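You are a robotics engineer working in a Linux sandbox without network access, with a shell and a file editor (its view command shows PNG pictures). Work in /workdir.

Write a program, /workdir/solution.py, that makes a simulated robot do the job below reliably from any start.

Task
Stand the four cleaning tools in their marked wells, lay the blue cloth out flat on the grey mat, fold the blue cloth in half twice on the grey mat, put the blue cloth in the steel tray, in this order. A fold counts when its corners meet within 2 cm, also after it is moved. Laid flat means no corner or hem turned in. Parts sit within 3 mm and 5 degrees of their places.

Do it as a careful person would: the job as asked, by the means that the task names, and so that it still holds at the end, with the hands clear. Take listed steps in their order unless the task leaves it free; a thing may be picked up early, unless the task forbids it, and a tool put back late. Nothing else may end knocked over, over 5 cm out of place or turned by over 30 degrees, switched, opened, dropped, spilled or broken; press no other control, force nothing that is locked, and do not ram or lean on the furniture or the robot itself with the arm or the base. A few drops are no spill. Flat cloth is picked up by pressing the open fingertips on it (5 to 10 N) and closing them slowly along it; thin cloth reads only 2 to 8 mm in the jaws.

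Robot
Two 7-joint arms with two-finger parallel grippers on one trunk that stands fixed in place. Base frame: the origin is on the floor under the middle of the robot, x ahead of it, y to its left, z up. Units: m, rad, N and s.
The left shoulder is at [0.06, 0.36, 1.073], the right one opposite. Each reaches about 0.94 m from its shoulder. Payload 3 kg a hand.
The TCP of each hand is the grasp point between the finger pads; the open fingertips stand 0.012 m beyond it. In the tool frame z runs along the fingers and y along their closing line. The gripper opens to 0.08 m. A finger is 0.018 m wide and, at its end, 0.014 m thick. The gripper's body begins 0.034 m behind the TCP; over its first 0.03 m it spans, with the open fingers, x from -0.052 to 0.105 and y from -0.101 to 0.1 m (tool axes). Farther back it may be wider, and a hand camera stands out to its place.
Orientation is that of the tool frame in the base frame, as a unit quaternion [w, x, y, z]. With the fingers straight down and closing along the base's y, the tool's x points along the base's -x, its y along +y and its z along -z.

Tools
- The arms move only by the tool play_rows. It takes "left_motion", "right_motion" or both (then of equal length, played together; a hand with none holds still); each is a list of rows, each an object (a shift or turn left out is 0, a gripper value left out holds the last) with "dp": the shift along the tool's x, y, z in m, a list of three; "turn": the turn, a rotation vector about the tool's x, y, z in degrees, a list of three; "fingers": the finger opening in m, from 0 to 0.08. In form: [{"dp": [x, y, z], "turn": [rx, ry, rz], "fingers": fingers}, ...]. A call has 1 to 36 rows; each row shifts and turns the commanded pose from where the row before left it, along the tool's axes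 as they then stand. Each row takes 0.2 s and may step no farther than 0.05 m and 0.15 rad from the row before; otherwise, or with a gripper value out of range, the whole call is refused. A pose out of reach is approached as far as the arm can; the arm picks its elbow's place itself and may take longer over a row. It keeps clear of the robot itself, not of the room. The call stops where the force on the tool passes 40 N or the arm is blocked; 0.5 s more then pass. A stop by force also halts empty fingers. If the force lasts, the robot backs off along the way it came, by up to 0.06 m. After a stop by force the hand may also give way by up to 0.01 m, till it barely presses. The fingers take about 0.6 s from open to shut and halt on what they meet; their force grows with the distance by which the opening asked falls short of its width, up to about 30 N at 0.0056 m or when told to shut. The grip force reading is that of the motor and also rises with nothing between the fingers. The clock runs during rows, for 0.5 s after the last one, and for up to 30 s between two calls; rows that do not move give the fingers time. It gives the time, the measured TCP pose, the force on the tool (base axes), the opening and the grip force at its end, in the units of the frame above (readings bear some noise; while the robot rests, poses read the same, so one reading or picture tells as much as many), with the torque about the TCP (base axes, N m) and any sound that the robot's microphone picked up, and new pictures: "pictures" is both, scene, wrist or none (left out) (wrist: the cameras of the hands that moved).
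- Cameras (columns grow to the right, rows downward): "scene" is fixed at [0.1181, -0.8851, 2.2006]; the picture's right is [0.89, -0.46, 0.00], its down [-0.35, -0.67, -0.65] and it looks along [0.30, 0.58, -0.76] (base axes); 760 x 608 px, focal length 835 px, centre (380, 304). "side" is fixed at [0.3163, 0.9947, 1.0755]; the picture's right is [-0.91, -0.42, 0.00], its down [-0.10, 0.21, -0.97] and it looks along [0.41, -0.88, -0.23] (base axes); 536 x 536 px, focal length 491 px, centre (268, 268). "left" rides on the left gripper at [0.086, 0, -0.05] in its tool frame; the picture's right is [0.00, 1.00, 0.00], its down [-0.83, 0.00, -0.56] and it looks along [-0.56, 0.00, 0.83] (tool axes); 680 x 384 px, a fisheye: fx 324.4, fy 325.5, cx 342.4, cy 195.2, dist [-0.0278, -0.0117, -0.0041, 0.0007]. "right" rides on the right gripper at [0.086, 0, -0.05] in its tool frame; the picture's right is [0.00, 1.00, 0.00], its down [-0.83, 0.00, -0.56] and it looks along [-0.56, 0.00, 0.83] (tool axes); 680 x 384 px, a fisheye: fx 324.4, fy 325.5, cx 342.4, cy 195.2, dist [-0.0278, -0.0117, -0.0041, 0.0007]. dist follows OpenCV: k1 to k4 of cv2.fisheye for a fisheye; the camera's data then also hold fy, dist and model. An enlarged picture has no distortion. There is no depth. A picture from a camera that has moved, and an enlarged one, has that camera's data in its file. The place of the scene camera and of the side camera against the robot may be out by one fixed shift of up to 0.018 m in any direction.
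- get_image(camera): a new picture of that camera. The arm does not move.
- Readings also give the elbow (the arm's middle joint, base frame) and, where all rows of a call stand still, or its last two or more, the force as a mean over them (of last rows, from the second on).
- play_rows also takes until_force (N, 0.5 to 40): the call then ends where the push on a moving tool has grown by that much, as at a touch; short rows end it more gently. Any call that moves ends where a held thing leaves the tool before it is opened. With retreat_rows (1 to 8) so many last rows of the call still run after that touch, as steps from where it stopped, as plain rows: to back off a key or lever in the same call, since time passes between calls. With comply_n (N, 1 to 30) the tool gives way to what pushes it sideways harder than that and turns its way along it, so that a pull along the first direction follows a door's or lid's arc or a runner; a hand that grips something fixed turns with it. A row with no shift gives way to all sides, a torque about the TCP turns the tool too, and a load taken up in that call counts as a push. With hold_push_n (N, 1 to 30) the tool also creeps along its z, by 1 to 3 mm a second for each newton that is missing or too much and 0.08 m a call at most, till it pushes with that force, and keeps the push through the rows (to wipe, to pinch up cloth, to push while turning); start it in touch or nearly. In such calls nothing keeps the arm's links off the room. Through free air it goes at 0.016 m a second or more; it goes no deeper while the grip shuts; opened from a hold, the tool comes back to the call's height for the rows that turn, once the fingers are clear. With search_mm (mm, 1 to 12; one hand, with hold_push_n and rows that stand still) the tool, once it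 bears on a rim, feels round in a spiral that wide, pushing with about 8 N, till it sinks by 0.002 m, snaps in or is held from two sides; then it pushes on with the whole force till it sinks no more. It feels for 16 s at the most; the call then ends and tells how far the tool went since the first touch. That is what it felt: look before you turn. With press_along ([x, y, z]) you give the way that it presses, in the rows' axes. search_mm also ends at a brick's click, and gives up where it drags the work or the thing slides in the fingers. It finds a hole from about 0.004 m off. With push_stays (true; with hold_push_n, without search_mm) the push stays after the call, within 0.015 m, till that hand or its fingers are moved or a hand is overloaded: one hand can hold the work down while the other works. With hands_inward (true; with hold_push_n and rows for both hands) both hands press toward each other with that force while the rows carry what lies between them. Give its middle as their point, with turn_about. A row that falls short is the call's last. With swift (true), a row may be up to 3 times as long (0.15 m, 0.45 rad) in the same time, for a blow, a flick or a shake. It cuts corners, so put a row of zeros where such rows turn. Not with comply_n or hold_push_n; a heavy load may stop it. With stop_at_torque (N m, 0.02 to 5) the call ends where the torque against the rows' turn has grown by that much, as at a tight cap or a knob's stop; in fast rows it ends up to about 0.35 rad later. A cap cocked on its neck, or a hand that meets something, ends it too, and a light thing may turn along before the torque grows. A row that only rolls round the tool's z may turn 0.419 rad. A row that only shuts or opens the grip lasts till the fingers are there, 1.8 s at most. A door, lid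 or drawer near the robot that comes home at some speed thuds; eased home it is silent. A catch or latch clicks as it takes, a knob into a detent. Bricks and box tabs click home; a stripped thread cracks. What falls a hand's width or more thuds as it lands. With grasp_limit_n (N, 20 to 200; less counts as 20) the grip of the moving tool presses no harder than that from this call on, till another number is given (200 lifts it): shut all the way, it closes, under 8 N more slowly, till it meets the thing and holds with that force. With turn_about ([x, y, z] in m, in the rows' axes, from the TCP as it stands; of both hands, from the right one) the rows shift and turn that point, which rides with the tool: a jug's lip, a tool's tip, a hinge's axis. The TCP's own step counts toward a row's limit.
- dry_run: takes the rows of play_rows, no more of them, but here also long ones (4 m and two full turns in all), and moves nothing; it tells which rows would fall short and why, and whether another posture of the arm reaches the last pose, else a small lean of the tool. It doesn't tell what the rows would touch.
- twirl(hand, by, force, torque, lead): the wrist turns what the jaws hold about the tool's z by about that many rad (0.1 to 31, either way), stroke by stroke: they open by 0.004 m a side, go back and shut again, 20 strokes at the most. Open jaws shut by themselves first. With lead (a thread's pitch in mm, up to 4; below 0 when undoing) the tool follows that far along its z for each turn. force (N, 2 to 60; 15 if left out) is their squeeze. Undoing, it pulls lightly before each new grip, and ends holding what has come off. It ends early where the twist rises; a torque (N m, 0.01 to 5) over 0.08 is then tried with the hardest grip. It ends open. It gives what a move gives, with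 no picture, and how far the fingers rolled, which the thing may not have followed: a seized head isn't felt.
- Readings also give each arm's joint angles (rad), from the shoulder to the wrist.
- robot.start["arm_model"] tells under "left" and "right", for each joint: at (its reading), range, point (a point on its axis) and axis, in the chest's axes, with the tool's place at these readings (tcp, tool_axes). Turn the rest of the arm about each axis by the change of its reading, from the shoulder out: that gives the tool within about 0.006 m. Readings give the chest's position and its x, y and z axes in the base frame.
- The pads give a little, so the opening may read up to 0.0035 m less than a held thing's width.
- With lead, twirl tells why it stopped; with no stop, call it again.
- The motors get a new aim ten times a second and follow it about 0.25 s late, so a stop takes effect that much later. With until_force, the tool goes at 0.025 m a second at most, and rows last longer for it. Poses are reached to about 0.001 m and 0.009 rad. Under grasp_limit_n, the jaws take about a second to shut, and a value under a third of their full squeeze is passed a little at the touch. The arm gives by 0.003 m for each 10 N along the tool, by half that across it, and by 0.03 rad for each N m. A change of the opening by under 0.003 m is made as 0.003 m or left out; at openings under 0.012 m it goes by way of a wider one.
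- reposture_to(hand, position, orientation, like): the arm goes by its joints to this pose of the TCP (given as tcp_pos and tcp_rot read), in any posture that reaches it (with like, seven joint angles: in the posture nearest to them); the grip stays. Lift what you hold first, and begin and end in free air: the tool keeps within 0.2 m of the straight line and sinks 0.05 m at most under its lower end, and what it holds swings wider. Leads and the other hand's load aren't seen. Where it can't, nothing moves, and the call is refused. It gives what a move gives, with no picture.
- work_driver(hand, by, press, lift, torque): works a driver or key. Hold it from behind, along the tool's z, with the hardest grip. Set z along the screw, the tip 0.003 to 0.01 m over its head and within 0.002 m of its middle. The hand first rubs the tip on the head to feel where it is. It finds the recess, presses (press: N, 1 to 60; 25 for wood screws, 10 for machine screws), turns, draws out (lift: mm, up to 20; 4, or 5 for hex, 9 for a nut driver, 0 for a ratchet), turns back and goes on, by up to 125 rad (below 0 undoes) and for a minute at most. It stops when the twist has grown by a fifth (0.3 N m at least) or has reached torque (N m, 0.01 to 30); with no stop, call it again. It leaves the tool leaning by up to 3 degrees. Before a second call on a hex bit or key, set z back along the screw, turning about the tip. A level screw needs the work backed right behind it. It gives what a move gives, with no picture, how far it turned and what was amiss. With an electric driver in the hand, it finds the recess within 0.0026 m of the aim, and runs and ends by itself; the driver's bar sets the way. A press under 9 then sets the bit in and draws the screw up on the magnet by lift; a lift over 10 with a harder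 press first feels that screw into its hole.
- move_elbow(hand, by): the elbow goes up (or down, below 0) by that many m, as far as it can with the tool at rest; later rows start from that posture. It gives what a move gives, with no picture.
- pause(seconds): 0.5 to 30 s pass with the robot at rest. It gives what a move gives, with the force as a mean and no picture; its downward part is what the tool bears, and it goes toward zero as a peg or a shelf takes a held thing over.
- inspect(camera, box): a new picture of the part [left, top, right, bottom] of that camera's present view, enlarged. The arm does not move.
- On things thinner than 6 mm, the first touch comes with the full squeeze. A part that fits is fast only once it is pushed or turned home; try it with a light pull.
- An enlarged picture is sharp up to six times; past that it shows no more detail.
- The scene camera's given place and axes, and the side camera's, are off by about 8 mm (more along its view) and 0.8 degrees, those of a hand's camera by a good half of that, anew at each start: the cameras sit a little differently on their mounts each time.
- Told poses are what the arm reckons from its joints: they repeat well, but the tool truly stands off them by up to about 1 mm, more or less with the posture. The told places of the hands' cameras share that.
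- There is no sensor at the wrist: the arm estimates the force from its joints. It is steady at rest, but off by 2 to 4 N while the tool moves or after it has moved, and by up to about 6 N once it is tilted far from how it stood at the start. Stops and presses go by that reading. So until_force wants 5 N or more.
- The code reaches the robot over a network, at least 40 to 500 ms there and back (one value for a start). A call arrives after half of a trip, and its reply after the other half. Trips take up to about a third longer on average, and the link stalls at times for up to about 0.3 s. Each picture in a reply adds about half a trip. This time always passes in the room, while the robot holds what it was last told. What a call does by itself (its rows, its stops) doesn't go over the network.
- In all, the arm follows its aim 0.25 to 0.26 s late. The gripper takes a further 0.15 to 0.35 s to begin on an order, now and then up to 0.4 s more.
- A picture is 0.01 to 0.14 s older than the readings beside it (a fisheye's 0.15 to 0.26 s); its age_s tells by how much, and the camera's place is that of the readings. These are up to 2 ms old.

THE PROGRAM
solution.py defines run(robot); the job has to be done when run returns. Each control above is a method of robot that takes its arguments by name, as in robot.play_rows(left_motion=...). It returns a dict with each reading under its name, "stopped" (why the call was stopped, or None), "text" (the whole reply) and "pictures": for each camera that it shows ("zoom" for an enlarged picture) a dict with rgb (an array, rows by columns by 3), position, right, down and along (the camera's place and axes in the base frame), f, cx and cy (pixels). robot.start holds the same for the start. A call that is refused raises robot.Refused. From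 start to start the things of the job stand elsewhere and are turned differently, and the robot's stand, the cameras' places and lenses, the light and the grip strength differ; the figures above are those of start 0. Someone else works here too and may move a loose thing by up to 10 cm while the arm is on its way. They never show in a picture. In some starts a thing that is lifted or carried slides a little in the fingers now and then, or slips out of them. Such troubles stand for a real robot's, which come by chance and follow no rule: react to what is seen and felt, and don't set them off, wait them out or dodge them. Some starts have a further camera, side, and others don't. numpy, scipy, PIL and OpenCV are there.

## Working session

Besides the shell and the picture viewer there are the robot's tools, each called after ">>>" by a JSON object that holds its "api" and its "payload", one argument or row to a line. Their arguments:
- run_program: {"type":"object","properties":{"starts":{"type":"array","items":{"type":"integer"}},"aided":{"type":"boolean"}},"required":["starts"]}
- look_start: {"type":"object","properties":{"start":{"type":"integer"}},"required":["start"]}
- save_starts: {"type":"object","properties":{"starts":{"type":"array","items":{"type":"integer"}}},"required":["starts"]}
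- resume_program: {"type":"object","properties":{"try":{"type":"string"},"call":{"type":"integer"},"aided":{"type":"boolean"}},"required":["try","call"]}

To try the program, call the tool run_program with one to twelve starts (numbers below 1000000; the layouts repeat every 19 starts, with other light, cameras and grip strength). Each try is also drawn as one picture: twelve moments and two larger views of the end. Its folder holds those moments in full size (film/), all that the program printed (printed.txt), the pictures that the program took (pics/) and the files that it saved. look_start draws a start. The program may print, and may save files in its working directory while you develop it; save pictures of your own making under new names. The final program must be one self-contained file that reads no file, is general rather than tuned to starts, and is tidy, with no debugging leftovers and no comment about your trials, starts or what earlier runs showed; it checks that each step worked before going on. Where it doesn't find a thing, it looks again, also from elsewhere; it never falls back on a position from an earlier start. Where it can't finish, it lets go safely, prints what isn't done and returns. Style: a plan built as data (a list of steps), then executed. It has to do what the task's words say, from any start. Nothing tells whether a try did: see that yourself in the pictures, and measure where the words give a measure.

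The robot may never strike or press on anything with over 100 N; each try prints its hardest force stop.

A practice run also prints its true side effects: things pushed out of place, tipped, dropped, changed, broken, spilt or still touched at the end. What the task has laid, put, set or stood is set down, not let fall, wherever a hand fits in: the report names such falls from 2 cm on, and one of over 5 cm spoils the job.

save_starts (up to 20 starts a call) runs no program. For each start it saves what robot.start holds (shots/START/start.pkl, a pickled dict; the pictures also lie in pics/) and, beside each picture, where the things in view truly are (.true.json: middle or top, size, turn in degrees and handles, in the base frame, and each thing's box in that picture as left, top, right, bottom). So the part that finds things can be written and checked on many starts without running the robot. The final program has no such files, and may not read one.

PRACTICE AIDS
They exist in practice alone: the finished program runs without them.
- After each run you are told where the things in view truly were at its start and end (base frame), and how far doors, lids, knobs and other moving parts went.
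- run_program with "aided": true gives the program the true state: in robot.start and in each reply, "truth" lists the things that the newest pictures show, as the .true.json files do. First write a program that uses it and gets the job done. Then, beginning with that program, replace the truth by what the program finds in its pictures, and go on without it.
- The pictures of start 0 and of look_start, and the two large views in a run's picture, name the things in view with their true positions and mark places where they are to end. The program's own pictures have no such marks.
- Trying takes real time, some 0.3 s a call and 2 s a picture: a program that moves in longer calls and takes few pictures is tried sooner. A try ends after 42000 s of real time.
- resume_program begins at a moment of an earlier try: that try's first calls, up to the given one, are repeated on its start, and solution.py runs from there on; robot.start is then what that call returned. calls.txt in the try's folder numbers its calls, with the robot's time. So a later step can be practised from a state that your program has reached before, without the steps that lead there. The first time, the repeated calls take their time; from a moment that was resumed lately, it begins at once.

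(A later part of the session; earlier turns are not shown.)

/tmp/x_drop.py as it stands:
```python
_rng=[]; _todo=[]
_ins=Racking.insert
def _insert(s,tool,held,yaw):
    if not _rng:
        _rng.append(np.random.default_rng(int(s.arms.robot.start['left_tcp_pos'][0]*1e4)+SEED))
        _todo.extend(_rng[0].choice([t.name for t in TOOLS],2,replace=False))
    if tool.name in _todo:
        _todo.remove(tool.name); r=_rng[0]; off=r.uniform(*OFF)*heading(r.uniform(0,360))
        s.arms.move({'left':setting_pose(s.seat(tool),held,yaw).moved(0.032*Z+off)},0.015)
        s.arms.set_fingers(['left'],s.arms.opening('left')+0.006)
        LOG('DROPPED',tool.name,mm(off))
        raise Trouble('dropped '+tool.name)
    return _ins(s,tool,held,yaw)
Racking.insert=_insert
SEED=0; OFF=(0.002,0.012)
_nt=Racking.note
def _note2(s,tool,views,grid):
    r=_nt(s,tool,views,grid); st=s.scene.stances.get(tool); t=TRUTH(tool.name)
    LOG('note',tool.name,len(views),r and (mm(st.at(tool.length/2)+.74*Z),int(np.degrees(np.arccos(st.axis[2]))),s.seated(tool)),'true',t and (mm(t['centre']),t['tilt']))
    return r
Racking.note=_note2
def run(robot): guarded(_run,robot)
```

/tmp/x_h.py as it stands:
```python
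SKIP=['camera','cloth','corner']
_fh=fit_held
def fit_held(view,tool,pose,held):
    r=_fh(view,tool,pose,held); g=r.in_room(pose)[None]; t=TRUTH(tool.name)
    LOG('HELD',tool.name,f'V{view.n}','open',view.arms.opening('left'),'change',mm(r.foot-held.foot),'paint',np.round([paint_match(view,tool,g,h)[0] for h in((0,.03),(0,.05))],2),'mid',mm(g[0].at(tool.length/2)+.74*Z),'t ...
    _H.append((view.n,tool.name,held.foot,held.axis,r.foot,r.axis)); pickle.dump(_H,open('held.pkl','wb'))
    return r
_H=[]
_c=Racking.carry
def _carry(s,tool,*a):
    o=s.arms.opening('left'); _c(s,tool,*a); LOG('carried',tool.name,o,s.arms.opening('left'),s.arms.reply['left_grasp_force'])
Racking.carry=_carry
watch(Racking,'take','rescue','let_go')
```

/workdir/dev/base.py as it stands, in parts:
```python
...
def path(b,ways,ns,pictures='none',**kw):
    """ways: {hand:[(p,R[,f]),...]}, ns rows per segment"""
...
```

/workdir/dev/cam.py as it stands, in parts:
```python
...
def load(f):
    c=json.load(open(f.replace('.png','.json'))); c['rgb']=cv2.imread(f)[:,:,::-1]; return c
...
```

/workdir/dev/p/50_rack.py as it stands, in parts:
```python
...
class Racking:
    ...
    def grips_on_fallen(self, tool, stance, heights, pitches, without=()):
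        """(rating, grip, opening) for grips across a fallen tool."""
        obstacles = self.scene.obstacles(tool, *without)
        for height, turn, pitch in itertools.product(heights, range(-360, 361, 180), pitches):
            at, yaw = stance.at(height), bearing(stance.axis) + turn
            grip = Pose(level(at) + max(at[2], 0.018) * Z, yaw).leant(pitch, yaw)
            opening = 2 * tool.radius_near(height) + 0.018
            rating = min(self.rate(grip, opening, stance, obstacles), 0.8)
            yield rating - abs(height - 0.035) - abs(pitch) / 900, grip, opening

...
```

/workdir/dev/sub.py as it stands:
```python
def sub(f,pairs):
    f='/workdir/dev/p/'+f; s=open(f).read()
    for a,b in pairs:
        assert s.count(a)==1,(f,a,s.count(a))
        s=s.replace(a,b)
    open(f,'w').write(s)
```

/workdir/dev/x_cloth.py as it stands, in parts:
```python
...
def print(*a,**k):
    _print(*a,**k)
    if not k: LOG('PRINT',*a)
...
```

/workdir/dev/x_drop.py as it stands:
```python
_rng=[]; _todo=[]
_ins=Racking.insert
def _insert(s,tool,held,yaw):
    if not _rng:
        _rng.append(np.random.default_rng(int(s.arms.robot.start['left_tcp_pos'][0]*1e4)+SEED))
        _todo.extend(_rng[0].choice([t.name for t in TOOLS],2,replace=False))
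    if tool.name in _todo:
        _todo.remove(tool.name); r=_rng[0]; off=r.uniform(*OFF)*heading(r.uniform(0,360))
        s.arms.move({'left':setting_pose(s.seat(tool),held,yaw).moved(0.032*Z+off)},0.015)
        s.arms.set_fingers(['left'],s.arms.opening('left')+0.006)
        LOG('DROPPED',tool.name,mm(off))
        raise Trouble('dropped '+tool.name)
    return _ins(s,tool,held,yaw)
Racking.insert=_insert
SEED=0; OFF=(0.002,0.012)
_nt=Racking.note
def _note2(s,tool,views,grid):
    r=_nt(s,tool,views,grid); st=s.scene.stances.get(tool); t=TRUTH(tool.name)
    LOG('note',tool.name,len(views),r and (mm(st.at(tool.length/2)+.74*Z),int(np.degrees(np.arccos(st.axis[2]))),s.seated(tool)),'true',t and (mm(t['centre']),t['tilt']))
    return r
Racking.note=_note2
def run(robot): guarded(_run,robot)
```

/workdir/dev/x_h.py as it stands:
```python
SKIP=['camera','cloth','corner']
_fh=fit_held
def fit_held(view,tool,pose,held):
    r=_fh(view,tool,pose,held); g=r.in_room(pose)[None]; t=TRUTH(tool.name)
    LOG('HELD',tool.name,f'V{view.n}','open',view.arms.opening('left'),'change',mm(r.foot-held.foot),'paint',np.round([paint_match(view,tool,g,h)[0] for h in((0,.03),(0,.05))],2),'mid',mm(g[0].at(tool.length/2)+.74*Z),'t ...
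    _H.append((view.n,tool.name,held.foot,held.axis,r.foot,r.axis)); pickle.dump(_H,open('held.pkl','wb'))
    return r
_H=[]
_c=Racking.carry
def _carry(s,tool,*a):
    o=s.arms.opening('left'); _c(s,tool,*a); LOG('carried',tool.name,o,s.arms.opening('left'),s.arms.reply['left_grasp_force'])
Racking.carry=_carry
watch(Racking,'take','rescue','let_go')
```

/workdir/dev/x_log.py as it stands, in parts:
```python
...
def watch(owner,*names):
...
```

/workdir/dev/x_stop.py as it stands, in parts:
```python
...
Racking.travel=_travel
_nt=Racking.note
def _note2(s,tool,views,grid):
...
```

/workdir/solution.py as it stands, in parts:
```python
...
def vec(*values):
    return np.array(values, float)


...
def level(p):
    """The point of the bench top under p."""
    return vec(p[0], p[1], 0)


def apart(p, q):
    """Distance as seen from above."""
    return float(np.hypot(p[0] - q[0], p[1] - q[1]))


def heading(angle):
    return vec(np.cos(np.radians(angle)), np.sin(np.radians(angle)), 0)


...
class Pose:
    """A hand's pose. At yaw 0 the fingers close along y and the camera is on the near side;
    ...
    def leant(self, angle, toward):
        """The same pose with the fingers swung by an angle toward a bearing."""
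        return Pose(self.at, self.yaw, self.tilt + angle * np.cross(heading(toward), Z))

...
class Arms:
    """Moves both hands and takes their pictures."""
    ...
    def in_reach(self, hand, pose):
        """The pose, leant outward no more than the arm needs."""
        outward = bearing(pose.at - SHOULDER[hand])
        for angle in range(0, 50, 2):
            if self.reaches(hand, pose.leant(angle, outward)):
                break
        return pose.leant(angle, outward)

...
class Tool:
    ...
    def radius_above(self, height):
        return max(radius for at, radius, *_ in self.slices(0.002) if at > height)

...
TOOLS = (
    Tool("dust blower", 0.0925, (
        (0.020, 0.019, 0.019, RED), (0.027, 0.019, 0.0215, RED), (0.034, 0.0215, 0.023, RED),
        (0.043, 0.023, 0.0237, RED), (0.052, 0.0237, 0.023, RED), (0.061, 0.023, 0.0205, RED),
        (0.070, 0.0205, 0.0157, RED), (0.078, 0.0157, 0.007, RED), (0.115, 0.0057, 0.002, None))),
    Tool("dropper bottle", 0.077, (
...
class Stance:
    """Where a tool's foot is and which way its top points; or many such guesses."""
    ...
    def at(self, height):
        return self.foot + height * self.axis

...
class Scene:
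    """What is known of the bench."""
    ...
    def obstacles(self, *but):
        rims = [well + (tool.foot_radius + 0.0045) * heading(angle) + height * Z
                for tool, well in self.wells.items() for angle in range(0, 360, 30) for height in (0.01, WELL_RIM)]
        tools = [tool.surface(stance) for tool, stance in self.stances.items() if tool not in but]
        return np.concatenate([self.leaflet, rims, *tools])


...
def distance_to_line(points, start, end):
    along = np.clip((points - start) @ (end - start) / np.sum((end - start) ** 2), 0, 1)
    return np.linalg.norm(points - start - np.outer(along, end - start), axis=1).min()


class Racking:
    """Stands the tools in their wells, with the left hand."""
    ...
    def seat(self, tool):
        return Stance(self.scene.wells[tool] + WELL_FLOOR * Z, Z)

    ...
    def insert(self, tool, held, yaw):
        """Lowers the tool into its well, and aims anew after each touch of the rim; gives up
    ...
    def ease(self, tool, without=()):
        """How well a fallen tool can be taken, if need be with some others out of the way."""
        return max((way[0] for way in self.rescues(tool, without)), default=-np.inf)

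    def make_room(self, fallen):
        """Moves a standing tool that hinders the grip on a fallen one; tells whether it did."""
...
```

```bash
cd /workdir; cat > dev/room.py <<'E'
import sys,time,pickle; sys.path.insert(0,'/workdir')
from solution import *
import multiprocessing as mp
class Rb: start=pickle.load(open('/workdir/shots/0/start.pkl','rb'))
def case(k):
    r=np.random.default_rng(k); m=vec(r.choice([.568,.618,.668,.718]),r.choice([.065,.115,.165]),0)
    sc=Scene(mat=m); along,up=np.mgrid[0:0.43:0.01,0:0.27:0.01].reshape(2,-1,1); sc.leaflet=m+vec(.28,.3,0)+along*-Y+up*vec(.55,0,1)
    R=Racking(Arms(Rb),sc)
    for t,x in zip(TOOLS,(.1075,.0335,-.034,-.0955)): sc.wells[t]=m+vec(x,.23,0)
    order=r.permutation(4); n=r.integers(0,4); f=TOOLS[order[n]]
    for i in order[:n]: sc.stances[TOOLS[i]]=R.seat(TOOLS[i])
    for i in order[n+1:]:
        while 1:
            p=m+vec(r.uniform(-.15,.2),r.uniform(.29,.39),0)
            if all(apart(p,s.foot)>.06 for s in sc.stances.values()): break
        sc.stances[TOOLS[i]]=Stance(p,Z)
    ob=sc.obstacles()
    while 1:
        mid=m+vec(r.uniform(-.15,.17),r.uniform(.14,.36),f.radius_above(0)); ax=heading(r.uniform(0,360)); st=Stance(mid-f.length/2*ax,ax)
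        if distance_to_line(ob,st.foot,st.at(f.length))>f.radius_above(0): break
    sc.stances[f]=st; log=[]
    def stand(tool,goal,grip,yaw): sc.stances[tool]=goal; log.append((tool.name[:5],(goal.foot-m)[:2].round(2).tolist()))
    R.stand=stand; e0=R.ease(f); t=time.time()
    for _ in range(5):
        if R.ease(f)>.45 or not R.make_room(f): break
    return k,f.name,n,round(e0,2),round(R.ease(f),2),log,round(time.time()-t,1)
if __name__=='__main__':
    with mp.Pool() as p: out=p.map(case,range(100))
    for o in out:
        if o[3]<.45: print(*o)
    print('hard before',sum(o[3]<.45 for o in out),'<0',sum(o[3]<0 for o in out),'after',sum(o[4]<.45 for o in out),'<0',sum(o[4]<0 for o in out))
E
nproc; OMP_NUM_THREADS=1 timeout 560 python3 dev/room.py
```

```text
2
0 lens brush 0 -inf 0.93 [('dust ', [0.0, -0.13]), ('dropp', [-0.17, 0.34])] 6.7
1 swab tube 3 -inf 0.17 [('lens ', [0.0, -0.13])] 6.0
2 dropper bottle 1 -1.46 0.91 [('swab ', [0.0, -0.13])] 4.9
3 dropper bottle 3 -inf 0.93 [('dust ', [0.0, -0.13])] 3.5
10 dust blower 3 0.31 0.94 [('dropp', [0.0, -0.13])] 4.0
13 lens brush 3 -0.18 0.94 [('swab ', [0.0, -0.13])] 4.5
14 lens brush 2 0.42 0.94 [('dropp', [0.0, -0.13])] 5.5
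15 lens brush 1 -inf -inf [] 0.6
16 dust blower 0 -1.7 0.86 [('lens ', [0.0, -0.13])] 3.7
18 swab tube 1 -0.55 0.94 [('dropp', [0.0, -0.13])] 3.7
22 dropper bottle 0 0.04 0.91 [('swab ', [0.0, -0.13])] 6.0
24 dropper bottle 2 -1.44 0.64 [('lens ', [-0.1, 0.23])] 4.5
25 swab tube 0 -0.9 0.84 [('dropp', [0.0, -0.13])] 3.7
26 dust blower 0 0.05 0.91 [('swab ', [0.0, -0.13])] 4.7
27 lens brush 0 -0.02 1.26 [('dust ', [0.0, -0.13])] 5.8
33 lens brush 3 -inf 0.94 [('swab ', [0.0, -0.13]), ('dropp', [-0.17, 0.34])] 8.3
34 swab tube 0 -inf 0.64 [('dust ', [0.0, -0.13])] 3.8
36 swab tube 3 -0.94 0.93 [('dust ', [0.0, -0.13]), ('dropp', [-0.17, 0.34])] 9.9
38 swab tube 2 -0.66 0.93 [('lens ', [0.0, -0.13])] 5.3
39 dropper bottle 1 -inf -inf [] 0.6
41 dust blower 0 -inf 0.94 [('lens ', [-0.1, 0.23])] 4.1
42 dropper bottle 3 -inf 1.26 [('dust ', [0.0, -0.13])] 3.0
44 dropper bottle 1 -0.17 0.94 [('swab ', [0.0, -0.13])] 3.8
47 swab tube 1 -0.46 0.94 [('dust ', [0.0, -0.13])] 5.0
48 lens brush 0 -inf 0.91 [('dropp', [0.0, -0.13]), ('swab ', [-0.17, 0.34])] 8.3
49 lens brush 2 -1.05 0.94 [('dust ', [0.0, -0.13])] 3.8
50 dust blower 0 -inf -inf [] 0.6
51 dust blower 1 -1.38 0.93 [('lens ', [0.0, -0.13])] 5.1
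52 dust blower 2 -0.21 0.94 [('dropp', [0.0, -0.13])] 3.3
54 dropper bottle 3 -0.48 1.26 [('lens ', [0.0, -0.13])] 4.6
55 lens brush 0 -inf 0.92 [('dust ', [0.0, -0.13]), ('swab ', [-0.03, 0.23])] 6.7
57 swab tube 1 0.05 0.93 [('dropp', [0.0, -0.13])] 5.8
58 swab tube 0 -inf 0.71 [('lens ', [0.0, -0.13])] 3.5
59 swab tube 0 -0.26 -0.26 [] 0.7
61 swab tube 2 -1.29 0.94 [('dropp', [0.0, -0.13])] 3.2
63 lens brush 0 -0.95 0.94 [('swab ', [0.0, -0.13])] 4.0
66 swab tube 2 -1.49 0.93 [('dust ', [0.0, -0.13])] 3.8
67 lens brush 2 -0.61 0.71 [('swab ', [0.0, -0.13])] 6.1
72 lens brush 0 -0.09 0.91 [('dropp', [0.0, -0.13])] 2.9
73 lens brush 1 -inf 0.94 [('dust ', [0.11, 0.23])] 4.4
75 lens brush 2 -1.39 0.94 [('dust ', [0.0, -0.13])] 3.5
76 dropper bottle 2 -0.72 0.93 [('swab ', [0.0, -0.13])] 5.4
78 dropper bottle 2 -0.65 0.93 [('swab ', [0.0, -0.13])] 3.7
80 dust blower 0 -0.18 1.24 [('swab ', [0.0, -0.13])] 4.4
82 lens brush 0 -inf 1.26 [('dropp', [0.0, -0.13])] 3.6
83 dropper bottle 2 -inf 0.91 [('swab ', [0.0, -0.13]), ('lens ', [0.08, 0.02])] 9.8
88 dropper bottle 2 -0.2 0.88 [('swab ', [0.0, -0.13])] 2.5
89 dust blower 2 -1.85 0.41 [('lens ', [0.0, -0.13])] 8.7
93 dust blower 1 -inf 0.94 [('swab ', [0.0, -0.13])] 3.7
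96 lens brush 2 -inf 0.91 [('dropp', [0.0, -0.13])] 2.4
98 dropper bottle 0 0.4 0.91 [('lens ', [0.0, -0.13])] 6.5
99 dropper bottle 2 -0.88 0.94 [('swab ', [0.0, -0.13])] 4.2
hard before 52 <0 46 after 6 <0 4
```

```bash
cd /workdir; ls -d runs/09[123]_*; sed -i "s/return k,f.name,n,/return k,f.name,n,m[:2].tolist(),(mid-m)[:2].round(2).tolist(),round(bearing(ax)),/; s/o\[3\]/o[6]/g; s/o\[4\]/o[7]/g" dev/room.py; python3 - <<'E'
import sys; sys.path.insert(0,'/workdir/dev')
from room import *
for k in (1,15,39,50,59,89): print(*case(k))
E
```

```text
runs/091_start1
runs/091_start10
runs/091_start11
runs/091_start2
runs/091_start2001
runs/091_start3
runs/091_start5
runs/091_start7
runs/091_start8
runs/091_start9
runs/092_start12
runs/092_start13
runs/092_start14
runs/092_start2
runs/092_start2001
runs/092_start3
runs/092_start7
runs/092_start9
runs/093_start12
runs/093_start15
runs/093_start16
runs/093_start17
runs/093_start18
runs/093_start4
runs/093_start7
runs/093_start9
1 swab tube 3 [0.618, 0.115] [-0.02, 0.26] 10 -inf 0.17 [('lens ', [0.0, -0.13])] 7.2
15 lens brush 1 [0.718, 0.165] [0.16, 0.31] -56 -inf -inf [] 0.7
39 dropper bottle 1 [0.718, 0.115] [0.15, 0.29] -85 -inf -inf [] 0.8
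50 dust blower 0 [0.718, 0.165] [0.17, 0.23] 118 -inf -inf [] 0.6
59 swab tube 0 [0.718, 0.115] [0.15, 0.23] -106 -0.26 -0.26 [] 0.6
89 dust blower 2 [0.718, 0.115] [-0.06, 0.18] 178 -1.85 0.41 [('lens ', [0.0, -0.13])] 6.9
```

```bash
cd /workdir; python3 - <<'E'
import sys; sys.path.insert(0,'dev')
from sub import sub
sub('50_rack.py',[('''            grip = Pose(level(at) + max(at[2], 0.018) * Z, yaw).leant(pitch, yaw)
''','''            grip = self.arms.in_reach("left", Pose(level(at) + max(at[2], 0.018) * Z, yaw).leant(pitch, yaw))
''')])
E
dev/build.sh; python3 - <<'E'
import sys; sys.path.insert(0,'/workdir/dev')
from room import *
for k in (0,1,15,39,50,59,89): print(*case(k))
E
cat >> dev/x_stop.py <<'E'
watch(Racking,'make_room','stand')
E
dev/build.sh dev/x_log.py dev/x_cloth.py dev/x_h.py dev/x_drop.py dev/x_stop.py; sed -i 's/^SEED=0; OFF=(0.002,0.012)/SEED=0; OFF=(0.002,0.012)/' solution.py; tail -3 solution.py; grep -n "^SKIP" solution.py
```

```text
1762 lines
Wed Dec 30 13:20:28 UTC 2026
0 lens brush 0 [0.718, 0.115] [0.15, 0.32] 1 -inf 0.94 [('dust ', [0.0, -0.13]), ('dropp', [-0.17, 0.34])] 9.7
1 swab tube 3 [0.618, 0.115] [-0.02, 0.26] 10 -inf 0.17 [('lens ', [0.0, -0.13])] 5.3
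15 lens brush 1 [0.718, 0.165] [0.16, 0.31] -56 0.94 0.94 [] 0.3
39 dropper bottle 1 [0.718, 0.115] [0.15, 0.29] -85 0.94 0.94 [] 0.3
50 dust blower 0 [0.718, 0.165] [0.17, 0.23] 118 0.57 0.57 [] 0.4
59 swab tube 0 [0.718, 0.115] [0.15, 0.23] -106 0.08 0.93 [('dropp', [0.0, -0.13])] 4.1
89 dust blower 2 [0.718, 0.115] [-0.06, 0.18] 178 -1.85 0.41 [('lens ', [0.0, -0.13])] 7.0
1948 lines
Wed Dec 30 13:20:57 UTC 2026
Racking.note=_note2
watch(Racking,'take','rescue','let_go','sight')
watch(Racking,'make_room','stand')
1868:SKIP=[]
1881:SKIP=['camera','cloth','corner']
```

>>> {"api": "run_program", "payload": {
  "starts": [4,0,1,2,3,5,6,8,10,11,13,16],
  "aided": true
}}

```text
start 4: the program ran to its end; ended at 40 s after 21 calls; force stops 0; side effects: none; picture: runs/097_start4/film.png
truly, at the start (base frame, m): dust blower middle [0.569, 0.405, 0.797], turned 84.0 degrees; dropper bottle middle [0.563, 0.329, 0.785], turned 33.0 degrees; swab tube middle [0.782, 0.365, 0.789], turned -86.0 degrees; lens brush middle [0.655, 0.413, 0.791], turned -71.0 degrees; blue cloth middle [0.621, -0.301, 0.746], its own corners [[0.561, -0.415, 0.741], [0.718, -0.443, 0.741], [0.607, -0.22, 0.749], [0.539, -0.152, 0.741]], 51% lying open; grey mat top [0.718, 0.065, 0.742], turned -90.0 degrees; steel tray top [0.863, -0.26, 0.744], turned -90.0 degrees; thumb nut middle [0.718, 0.598, 0.746], turned 90.0 degrees; thumb nut middle [0.788, 0.598, 0.746], turned 90.0 degrees
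truly, at the end (base frame, m): dust blower middle [0.569, 0.405, 0.797], turned 84.0 degrees; dropper bottle middle [0.563, 0.329, 0.785], turned 33.0 degrees; swab tube middle [0.782, 0.365, 0.789], turned -86.0 degrees; lens brush middle [0.655, 0.413, 0.791], turned -71.0 degrees; blue cloth middle [0.621, -0.301, 0.746], its own corners [[0.561, -0.415, 0.741], [0.718, -0.443, 0.741], [0.607, -0.22, 0.749], [0.539, -0.152, 0.741]], 51% lying open; grey mat top [0.718, 0.065, 0.742], turned -90.0 degrees; steel tray top [0.863, -0.26, 0.744], turned -90.0 degrees; thumb nut middle [0.718, 0.598, 0.746], turned 90.0 degrees; thumb nut middle [0.788, 0.598, 0.746], turned 90.0 degrees; cooling plate middle [0.743, 0.697, 0.745], turned -90.0 degrees
EXC RecursionError('maximum recursion depth exceeded')

start 0: the program ran to its end; ended at 42 s after 21 calls; force stops 0; side effects: none; picture: runs/097_start0/film.png
truly, at the start (base frame, m): dust blower middle [0.562, 0.526, 0.797], turned 94.0 degrees; dropper bottle middle [0.863, 0.533, 0.785], turned 16.0 degrees; swab tube middle [0.635, 0.5, 0.789], turned -106.0 degrees; lens brush middle [0.76, 0.489, 0.791], turned -67.0 degrees; blue cloth middle [0.635, -0.203, 0.746], its own corners [[0.568, -0.313, 0.741], [0.723, -0.351, 0.741], [0.626, -0.121, 0.749], [0.561, -0.05, 0.741]], 51% lying open; grey mat top [0.718, 0.165, 0.742], turned -90.0 degrees; steel tray top [0.863, -0.16, 0.744], turned -90.0 degrees
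truly, at the end (base frame, m): dust blower middle [0.562, 0.526, 0.797], turned 94.0 degrees; dropper bottle middle [0.863, 0.533, 0.785], turned 16.0 degrees; swab tube middle [0.635, 0.5, 0.789], turned -106.0 degrees; lens brush middle [0.76, 0.489, 0.791], turned -67.0 degrees; blue cloth middle [0.635, -0.203, 0.746], its own corners [[0.568, -0.313, 0.741], [0.723, -0.351, 0.741], [0.626, -0.121, 0.749], [0.561, -0.05, 0.741]], 51% lying open; grey mat top [0.718, 0.165, 0.742], turned -90.0 degrees; steel tray top [0.863, -0.16, 0.744], turned -90.0 degrees; thumb nut middle [0.718, 0.698, 0.746], turned 90.0 degrees; thumb nut middle [0.788, 0.698, 0.746], turned 90.0 degrees; cooling plate middle [0.743, 0.797, 0.745], turned -90.0 degrees
EXC RecursionError('maximum recursion depth exceeded')

start 1: the program ran to its end; ended at 44 s after 21 calls; force stops 0; side effects: none; picture: runs/097_start1/film.png
truly, at the start (base frame, m): dust blower middle [0.792, 0.562, 0.797], turned 124.0 degrees; dropper bottle middle [0.695, 0.59, 0.785], turned -121.0 degrees; swab tube middle [0.73, 0.542, 0.789], turned -91.0 degrees; lens brush middle [0.694, 0.522, 0.791], turned -84.0 degrees; blue cloth middle [0.565, -0.153, 0.746], its own corners [[0.492, -0.26, 0.741], [0.644, -0.306, 0.741], [0.561, -0.072, 0.749], [0.501, 0.004, 0.741]], 51% lying open; grey mat top [0.668, 0.215, 0.742], turned -90.0 degrees; steel tray top [0.813, -0.11, 0.744], turned -90.0 degrees; steel tray middle [0.813, -0.11, 0.752], turned -90.0 degrees
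truly, at the end (base frame, m): dust blower middle [0.792, 0.562, 0.797], turned 124.0 degrees; dropper bottle middle [0.695, 0.59, 0.785], turned -121.0 degrees; swab tube middle [0.73, 0.542, 0.789], turned -91.0 degrees; lens brush middle [0.694, 0.522, 0.791], turned -84.0 degrees; blue cloth middle [0.565, -0.153, 0.746], its own corners [[0.492, -0.26, 0.741], [0.644, -0.306, 0.741], [0.561, -0.072, 0.749], [0.501, 0.004, 0.741]], 51% lying open; grey mat top [0.668, 0.215, 0.742], turned -90.0 degrees; steel tray top [0.813, -0.11, 0.744], turned -90.0 degrees; thumb nut middle [0.668, 0.748, 0.746], turned 90.0 degrees; thumb nut middle [0.738, 0.748, 0.746], turned 90.0 degrees; cooling plate middle [0.693, 0.847, 0.745], turned -90.0 degrees
EXC RecursionError('maximum recursion depth exceeded')

start 2: the program ran to its end; ended at 45 s after 21 calls; force stops 0; side effects: none; picture: runs/097_start2/film.png
truly, at the start (base frame, m): dust blower middle [0.591, 0.404, 0.797], turned 59.0 degrees; dropper bottle middle [0.826, 0.402, 0.785], turned -64.0 degrees; swab tube middle [0.75, 0.365, 0.789], turned -91.0 degrees; lens brush middle [0.688, 0.413, 0.791], turned -91.0 degrees; blue cloth middle [0.591, -0.299, 0.746], its own corners [[0.503, -0.394, 0.741], [0.647, -0.462, 0.741], [0.598, -0.218, 0.75], [0.55, -0.134, 0.741]], 50% lying open; grey mat top [0.718, 0.065, 0.742], turned -90.0 degrees; steel tray top [0.863, -0.26, 0.744], turned -90.0 degrees
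truly, at the end (base frame, m): dust blower middle [0.591, 0.404, 0.797], turned 59.0 degrees; dropper bottle middle [0.826, 0.402, 0.785], turned -64.0 degrees; swab tube middle [0.75, 0.365, 0.789], turned -91.0 degrees; lens brush middle [0.688, 0.413, 0.791], turned -91.0 degrees; blue cloth middle [0.591, -0.299, 0.746], its own corners [[0.503, -0.394, 0.741], [0.647, -0.462, 0.741], [0.598, -0.218, 0.75], [0.55, -0.134, 0.741]], 50% lying open; grey mat top [0.718, 0.065, 0.742], turned -90.0 degrees; steel tray top [0.863, -0.26, 0.744], turned -90.0 degrees; thumb nut middle [0.718, 0.598, 0.746], turned 90.0 degrees; thumb nut middle [0.788, 0.598, 0.746], turned 90.0 degrees; cooling plate middle [0.743, 0.698, 0.745], turned -90.0 degrees
EXC RecursionError('maximum recursion depth exceeded')

start 3: the program ran to its end; ended at 44 s after 21 calls; force stops 0; side effects: none; picture: runs/097_start3/film.png
truly, at the start (base frame, m): dust blower middle [0.575, 0.518, 0.797], turned 129.0 degrees; dropper bottle middle [0.842, 0.517, 0.785], turned 152.0 degrees; swab tube middle [0.763, 0.512, 0.789], turned -84.0 degrees; lens brush middle [0.635, 0.493, 0.791], turned -96.0 degrees; blue cloth middle [0.601, -0.191, 0.746], its own corners [[0.514, -0.286, 0.741], [0.659, -0.353, 0.741], [0.609, -0.109, 0.749], [0.559, -0.026, 0.741]], 51% lying open; grey mat top [0.718, 0.165, 0.742], turned -90.0 degrees; steel tray top [0.863, -0.16, 0.744], turned -90.0 degrees; steel tray middle [0.863, -0.16, 0.752], turned -90.0 degrees
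truly, at the end (base frame, m): dust blower middle [0.575, 0.518, 0.797], turned 129.0 degrees; dropper bottle middle [0.842, 0.517, 0.785], turned 152.0 degrees; swab tube middle [0.763, 0.512, 0.789], turned -84.0 degrees; lens brush middle [0.635, 0.493, 0.791], turned -96.0 degrees; blue cloth middle [0.601, -0.191, 0.746], its own corners [[0.514, -0.286, 0.741], [0.659, -0.353, 0.741], [0.609, -0.109, 0.749], [0.559, -0.026, 0.741]], 51% lying open; grey mat top [0.718, 0.165, 0.742], turned -90.0 degrees; steel tray top [0.863, -0.16, 0.744], turned -90.0 degrees; thumb nut middle [0.718, 0.698, 0.746], turned 90.0 degrees; thumb nut middle [0.788, 0.698, 0.746], turned 90.0 degrees; cooling plate middle [0.743, 0.797, 0.745], turned -90.0 degrees
EXC RecursionError('maximum recursion depth exceeded')

start 5: the program ran to its end; ended at 41 s after 21 calls; force stops 0; side effects: none; picture: runs/097_start5/film.png
truly, at the start (base frame, m): dust blower middle [0.397, 0.436, 0.797], turned -87.0 degrees; dropper bottle middle [0.774, 0.473, 0.785], turned 68.0 degrees; swab tube middle [0.562, 0.49, 0.789], turned -58.0 degrees; lens brush middle [0.464, 0.42, 0.791], turned -97.0 degrees; blue cloth middle [0.434, -0.216, 0.746], its own corners [[0.363, -0.328, 0.741], [0.521, -0.365, 0.741], [0.426, -0.135, 0.749], [0.362, -0.062, 0.741]], 51% lying open; grey mat top [0.568, 0.115, 0.742], turned -90.0 degrees; steel tray top [0.713, -0.21, 0.744], turned -90.0 degrees; steel tray middle [0.713, -0.21, 0.752], turned -90.0 degrees
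truly, at the end (base frame, m): dust blower middle [0.397, 0.436, 0.797], turned -87.0 degrees; dropper bottle middle [0.774, 0.473, 0.785], turned 68.0 degrees; swab tube middle [0.562, 0.49, 0.789], turned -58.0 degrees; lens brush middle [0.464, 0.42, 0.791], turned -97.0 degrees; blue cloth middle [0.434, -0.216, 0.746], its own corners [[0.363, -0.328, 0.741], [0.521, -0.365, 0.741], [0.426, -0.135, 0.749], [0.362, -0.062, 0.741]], 51% lying open; grey mat top [0.568, 0.115, 0.742], turned -90.0 degrees; steel tray top [0.713, -0.21, 0.744], turned -90.0 degrees; thumb nut middle [0.568, 0.648, 0.746], turned 90.0 degrees; thumb nut middle [0.638, 0.648, 0.746], turned 90.0 degrees; cooling plate middle [0.593, 0.747, 0.745], turned -90.0 degrees
EXC RecursionError('maximum recursion depth exceeded')

start 6: the program ran to its end; ended at 48 s after 21 calls; force stops 0; side effects: none; picture: runs/097_start6/film.png
truly, at the start (base frame, m): dust blower middle [0.578, 0.46, 0.797], turned 70.0 degrees; dropper bottle middle [0.649, 0.495, 0.785], turned -121.0 degrees; swab tube middle [0.854, 0.47, 0.789], turned -86.0 degrees; lens brush middle [0.752, 0.453, 0.791], turned -117.0 degrees; blue cloth middle [0.628, -0.226, 0.746], its own corners [[0.56, -0.337, 0.741], [0.715, -0.374, 0.741], [0.619, -0.145, 0.749], [0.555, -0.073, 0.741]], 52% lying open; grey mat top [0.768, 0.115, 0.742], turned -90.0 degrees; steel tray top [0.913, -0.21, 0.744], turned -90.0 degrees; steel tray middle [0.913, -0.21, 0.752], turned -90.0 degrees
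truly, at the end (base frame, m): dust blower middle [0.578, 0.46, 0.797], turned 70.0 degrees; dropper bottle middle [0.649, 0.495, 0.785], turned -121.0 degrees; swab tube middle [0.854, 0.47, 0.789], turned -86.0 degrees; lens brush middle [0.752, 0.453, 0.791], turned -117.0 degrees; blue cloth middle [0.628, -0.226, 0.746], its own corners [[0.56, -0.337, 0.741], [0.715, -0.374, 0.741], [0.619, -0.145, 0.749], [0.555, -0.073, 0.741]], 52% lying open; grey mat top [0.768, 0.115, 0.742], turned -90.0 degrees; steel tray top [0.913, -0.21, 0.744], turned -90.0 degrees; thumb nut middle [0.768, 0.648, 0.746], turned 90.0 degrees; thumb nut middle [0.838, 0.648, 0.746], turned 90.0 degrees; cooling plate middle [0.793, 0.747, 0.745], turned -90.0 degrees
EXC RecursionError('maximum recursion depth exceeded')

start 8: the program ran to its end; ended at 41 s after 21 calls; force stops 0; side effects: none; picture: runs/097_start8/film.png
truly, at the start (base frame, m): dust blower middle [0.487, 0.431, 0.797], turned 128.0 degrees; dropper bottle middle [0.734, 0.407, 0.785], turned 43.0 degrees; swab tube middle [0.601, 0.435, 0.789], turned -103.0 degrees; lens brush middle [0.631, 0.381, 0.791], turned -92.0 degrees; blue cloth middle [0.497, -0.282, 0.746], its own corners [[0.449, -0.404, 0.741], [0.609, -0.413, 0.741], [0.475, -0.204, 0.749], [0.398, -0.144, 0.741]], 51% lying open; grey mat top [0.618, 0.065, 0.742], turned -90.0 degrees; steel tray top [0.763, -0.26, 0.744], turned -90.0 degrees; thumb nut middle [0.618, 0.598, 0.746], turned 90.0 degrees; steel tray middle [0.763, -0.26, 0.752], turned -90.0 degrees; thumb nut middle [0.688, 0.598, 0.746], turned 90.0 degrees; thumb nut middle [0.758, 0.598, 0.746], turned 90.0 degrees
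truly, at the end (base frame, m): dust blower middle [0.487, 0.431, 0.797], turned 128.0 degrees; dropper bottle middle [0.734, 0.407, 0.785], turned 43.0 degrees; swab tube middle [0.601, 0.435, 0.789], turned -103.0 degrees; lens brush middle [0.631, 0.381, 0.791], turned -92.0 degrees; blue cloth middle [0.497, -0.282, 0.746], its own corners [[0.449, -0.404, 0.741], [0.609, -0.413, 0.741], [0.475, -0.204, 0.749], [0.398, -0.144, 0.741]], 51% lying open; grey mat top [0.618, 0.065, 0.742], turned -90.0 degrees; steel tray top [0.763, -0.26, 0.744], turned -90.0 degrees; thumb nut middle [0.618, 0.598, 0.746], turned 90.0 degrees; thumb nut middle [0.688, 0.598, 0.746], turned 90.0 degrees; cooling plate middle [0.643, 0.698, 0.745], turned -90.0 degrees
EXC RecursionError('maximum recursion depth exceeded')

start 10: the program ran to its end; ended at 39 s after 21 calls; force stops 0; side effects: none; picture: runs/097_start10/film.png
truly, at the start (base frame, m): dust blower middle [0.597, 0.4, 0.797], turned 75.0 degrees; dropper bottle middle [0.857, 0.387, 0.785], turned -101.0 degrees; swab tube middle [0.799, 0.416, 0.789], turned -81.0 degrees; lens brush middle [0.753, 0.367, 0.791], turned -70.0 degrees; blue cloth middle [0.597, -0.276, 0.746], its own corners [[0.547, -0.396, 0.741], [0.706, -0.41, 0.741], [0.577, -0.198, 0.75], [0.503, -0.135, 0.741]], 51% lying open; grey mat top [0.718, 0.065, 0.742], turned -90.0 degrees; steel tray top [0.863, -0.26, 0.744], turned -90.0 degrees; thumb nut middle [0.718, 0.598, 0.746], turned 90.0 degrees
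truly, at the end (base frame, m): dust blower middle [0.597, 0.4, 0.797], turned 75.0 degrees; dropper bottle middle [0.857, 0.387, 0.785], turned -101.0 degrees; swab tube middle [0.799, 0.416, 0.789], turned -81.0 degrees; lens brush middle [0.753, 0.367, 0.791], turned -70.0 degrees; blue cloth middle [0.597, -0.276, 0.746], its own corners [[0.547, -0.396, 0.741], [0.706, -0.41, 0.741], [0.577, -0.198, 0.75], [0.503, -0.135, 0.741]], 51% lying open; grey mat top [0.718, 0.065, 0.742], turned -90.0 degrees; steel tray top [0.863, -0.26, 0.744], turned -90.0 degrees; thumb nut middle [0.718, 0.598, 0.746], turned 90.0 degrees; thumb nut middle [0.788, 0.598, 0.746], turned 90.0 degrees; cooling plate middle [0.743, 0.698, 0.745], turned -90.0 degrees
EXC RecursionError('maximum recursion depth exceeded')

start 11: the program ran to its end; ended at 39 s after 21 calls; force stops 0; side effects: none; picture: runs/097_start11/film.png
truly, at the start (base frame, m): dust blower middle [0.499, 0.408, 0.797], turned 115.0 degrees; dropper bottle middle [0.567, 0.418, 0.785], turned 75.0 degrees; swab tube middle [0.844, 0.401, 0.789], turned -60.0 degrees; lens brush middle [0.719, 0.486, 0.791], turned -106.0 degrees; blue cloth middle [0.551, -0.213, 0.746], its own corners [[0.476, -0.318, 0.741], [0.627, -0.367, 0.741], [0.552, -0.127, 0.746], [0.489, -0.054, 0.743]], 51% lying open; grey mat top [0.668, 0.115, 0.742], turned -90.0 degrees; steel tray top [0.813, -0.21, 0.744], turned -90.0 degrees; steel tray middle [0.813, -0.21, 0.752], turned -90.0 degrees; thumb nut middle [0.668, 0.648, 0.746], turned 90.0 degrees; thumb nut middle [0.738, 0.648, 0.746], turned 90.0 degrees
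truly, at the end (base frame, m): dust blower middle [0.499, 0.408, 0.797], turned 115.0 degrees; dropper bottle middle [0.567, 0.418, 0.785], turned 75.0 degrees; swab tube middle [0.844, 0.401, 0.789], turned -60.0 degrees; lens brush middle [0.719, 0.486, 0.791], turned -106.0 degrees; blue cloth middle [0.551, -0.213, 0.746], its own corners [[0.476, -0.318, 0.741], [0.627, -0.367, 0.741], [0.552, -0.127, 0.746], [0.489, -0.054, 0.743]], 51% lying open; grey mat top [0.668, 0.115, 0.742], turned -90.0 degrees; steel tray top [0.813, -0.21, 0.744], turned -90.0 degrees; thumb nut middle [0.668, 0.648, 0.746], turned 90.0 degrees; thumb nut middle [0.738, 0.648, 0.746], turned 90.0 degrees; cooling plate middle [0.693, 0.748, 0.745], turned -90.0 degrees
EXC RecursionError('maximum recursion depth exceeded')

start 13: the program ran to its end; ended at 40 s after 21 calls; force stops 0; side effects: none; picture: runs/097_start13/film.png
truly, at the start (base frame, m): dust blower middle [0.578, 0.412, 0.797], turned -40.0 degrees; dropper bottle middle [0.818, 0.45, 0.785], turned 50.0 degrees; swab tube middle [0.785, 0.385, 0.789], turned -88.0 degrees; lens brush middle [0.65, 0.427, 0.791], turned -62.0 degrees; blue cloth middle [0.588, -0.295, 0.746], its own corners [[0.517, -0.403, 0.741], [0.67, -0.446, 0.741], [0.582, -0.214, 0.75], [0.522, -0.139, 0.741]], 52% lying open; grey mat top [0.718, 0.065, 0.742], turned -90.0 degrees; steel tray top [0.863, -0.26, 0.744], turned -90.0 degrees; steel tray middle [0.863, -0.26, 0.752], turned -90.0 degrees
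truly, at the end (base frame, m): dust blower middle [0.578, 0.412, 0.797], turned -40.0 degrees; dropper bottle middle [0.818, 0.45, 0.785], turned 50.0 degrees; swab tube middle [0.785, 0.385, 0.789], turned -88.0 degrees; lens brush middle [0.65, 0.427, 0.791], turned -62.0 degrees; blue cloth middle [0.588, -0.295, 0.746], its own corners [[0.517, -0.403, 0.741], [0.67, -0.446, 0.741], [0.582, -0.214, 0.75], [0.522, -0.139, 0.741]], 52% lying open; grey mat top [0.718, 0.065, 0.742], turned -90.0 degrees; steel tray top [0.863, -0.26, 0.744], turned -90.0 degrees; thumb nut middle [0.718, 0.598, 0.746], turned 90.0 degrees; thumb nut middle [0.788, 0.598, 0.746], turned 90.0 degrees; cooling plate middle [0.743, 0.697, 0.745], turned -90.0 degrees
EXC RecursionError('maximum recursion depth exceeded')

start 16: the program ran to its end; ended at 37 s after 21 calls; force stops 0; side effects: none; picture: runs/097_start16/film.png
truly, at the start (base frame, m): dust blower middle [0.798, 0.401, 0.797], turned -98.0 degrees; dropper bottle middle [0.575, 0.422, 0.785], turned -39.0 degrees; swab tube middle [0.715, 0.407, 0.789], turned -115.0 degrees; lens brush middle [0.655, 0.399, 0.791], turned -92.0 degrees; blue cloth middle [0.564, -0.316, 0.746], its own corners [[0.494, -0.427, 0.741], [0.649, -0.465, 0.741], [0.557, -0.234, 0.748], [0.493, -0.161, 0.741]], 51% lying open; grey mat top [0.668, 0.065, 0.742], turned -90.0 degrees; steel tray top [0.813, -0.26, 0.744], turned -90.0 degrees; steel tray middle [0.813, -0.26, 0.752], turned -90.0 degrees
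truly, at the end (base frame, m): dust blower middle [0.798, 0.401, 0.797], turned -98.0 degrees; dropper bottle middle [0.575, 0.422, 0.785], turned -39.0 degrees; swab tube middle [0.715, 0.407, 0.789], turned -115.0 degrees; lens brush middle [0.655, 0.399, 0.791], turned -92.0 degrees; blue cloth middle [0.564, -0.316, 0.746], its own corners [[0.494, -0.427, 0.741], [0.649, -0.465, 0.741], [0.557, -0.234, 0.748], [0.493, -0.161, 0.741]], 51% lying open; grey mat top [0.668, 0.065, 0.742], turned -90.0 degrees; steel tray top [0.813, -0.26, 0.744], turned -90.0 degrees; thumb nut middle [0.668, 0.598, 0.746], turned 90.0 degrees; thumb nut middle [0.738, 0.598, 0.746], turned 90.0 degrees; cooling plate middle [0.693, 0.697, 0.745], turned -90.0 degrees
EXC RecursionError('maximum recursion depth exceeded')
```

```bash
cd /workdir; python3 - <<'E'
s=open('dev/x_drop.py').read(); a=s.index('_nt=Racking.note'); b=s.index('def run(robot)'); open('dev/x_drop.py','w').write(s[:a]+s[b:])
s=open('dev/x_h.py').read().replace("watch(Racking,'take','rescue','let_go')\n",""); open('dev/x_h.py','w').write(s)
E
dev/build.sh dev/x_log.py dev/x_cloth.py dev/x_h.py dev/x_drop.py dev/x_stop.py; grep -oE "^_[a-zA-Z0-9]+=" solution.py | sort | uniq -d; grep -oE "^def _[a-zA-Z0-9]+" solution.py | sort | uniq -d
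```

```text
1941 lines
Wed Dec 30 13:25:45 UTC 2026
def _f
```

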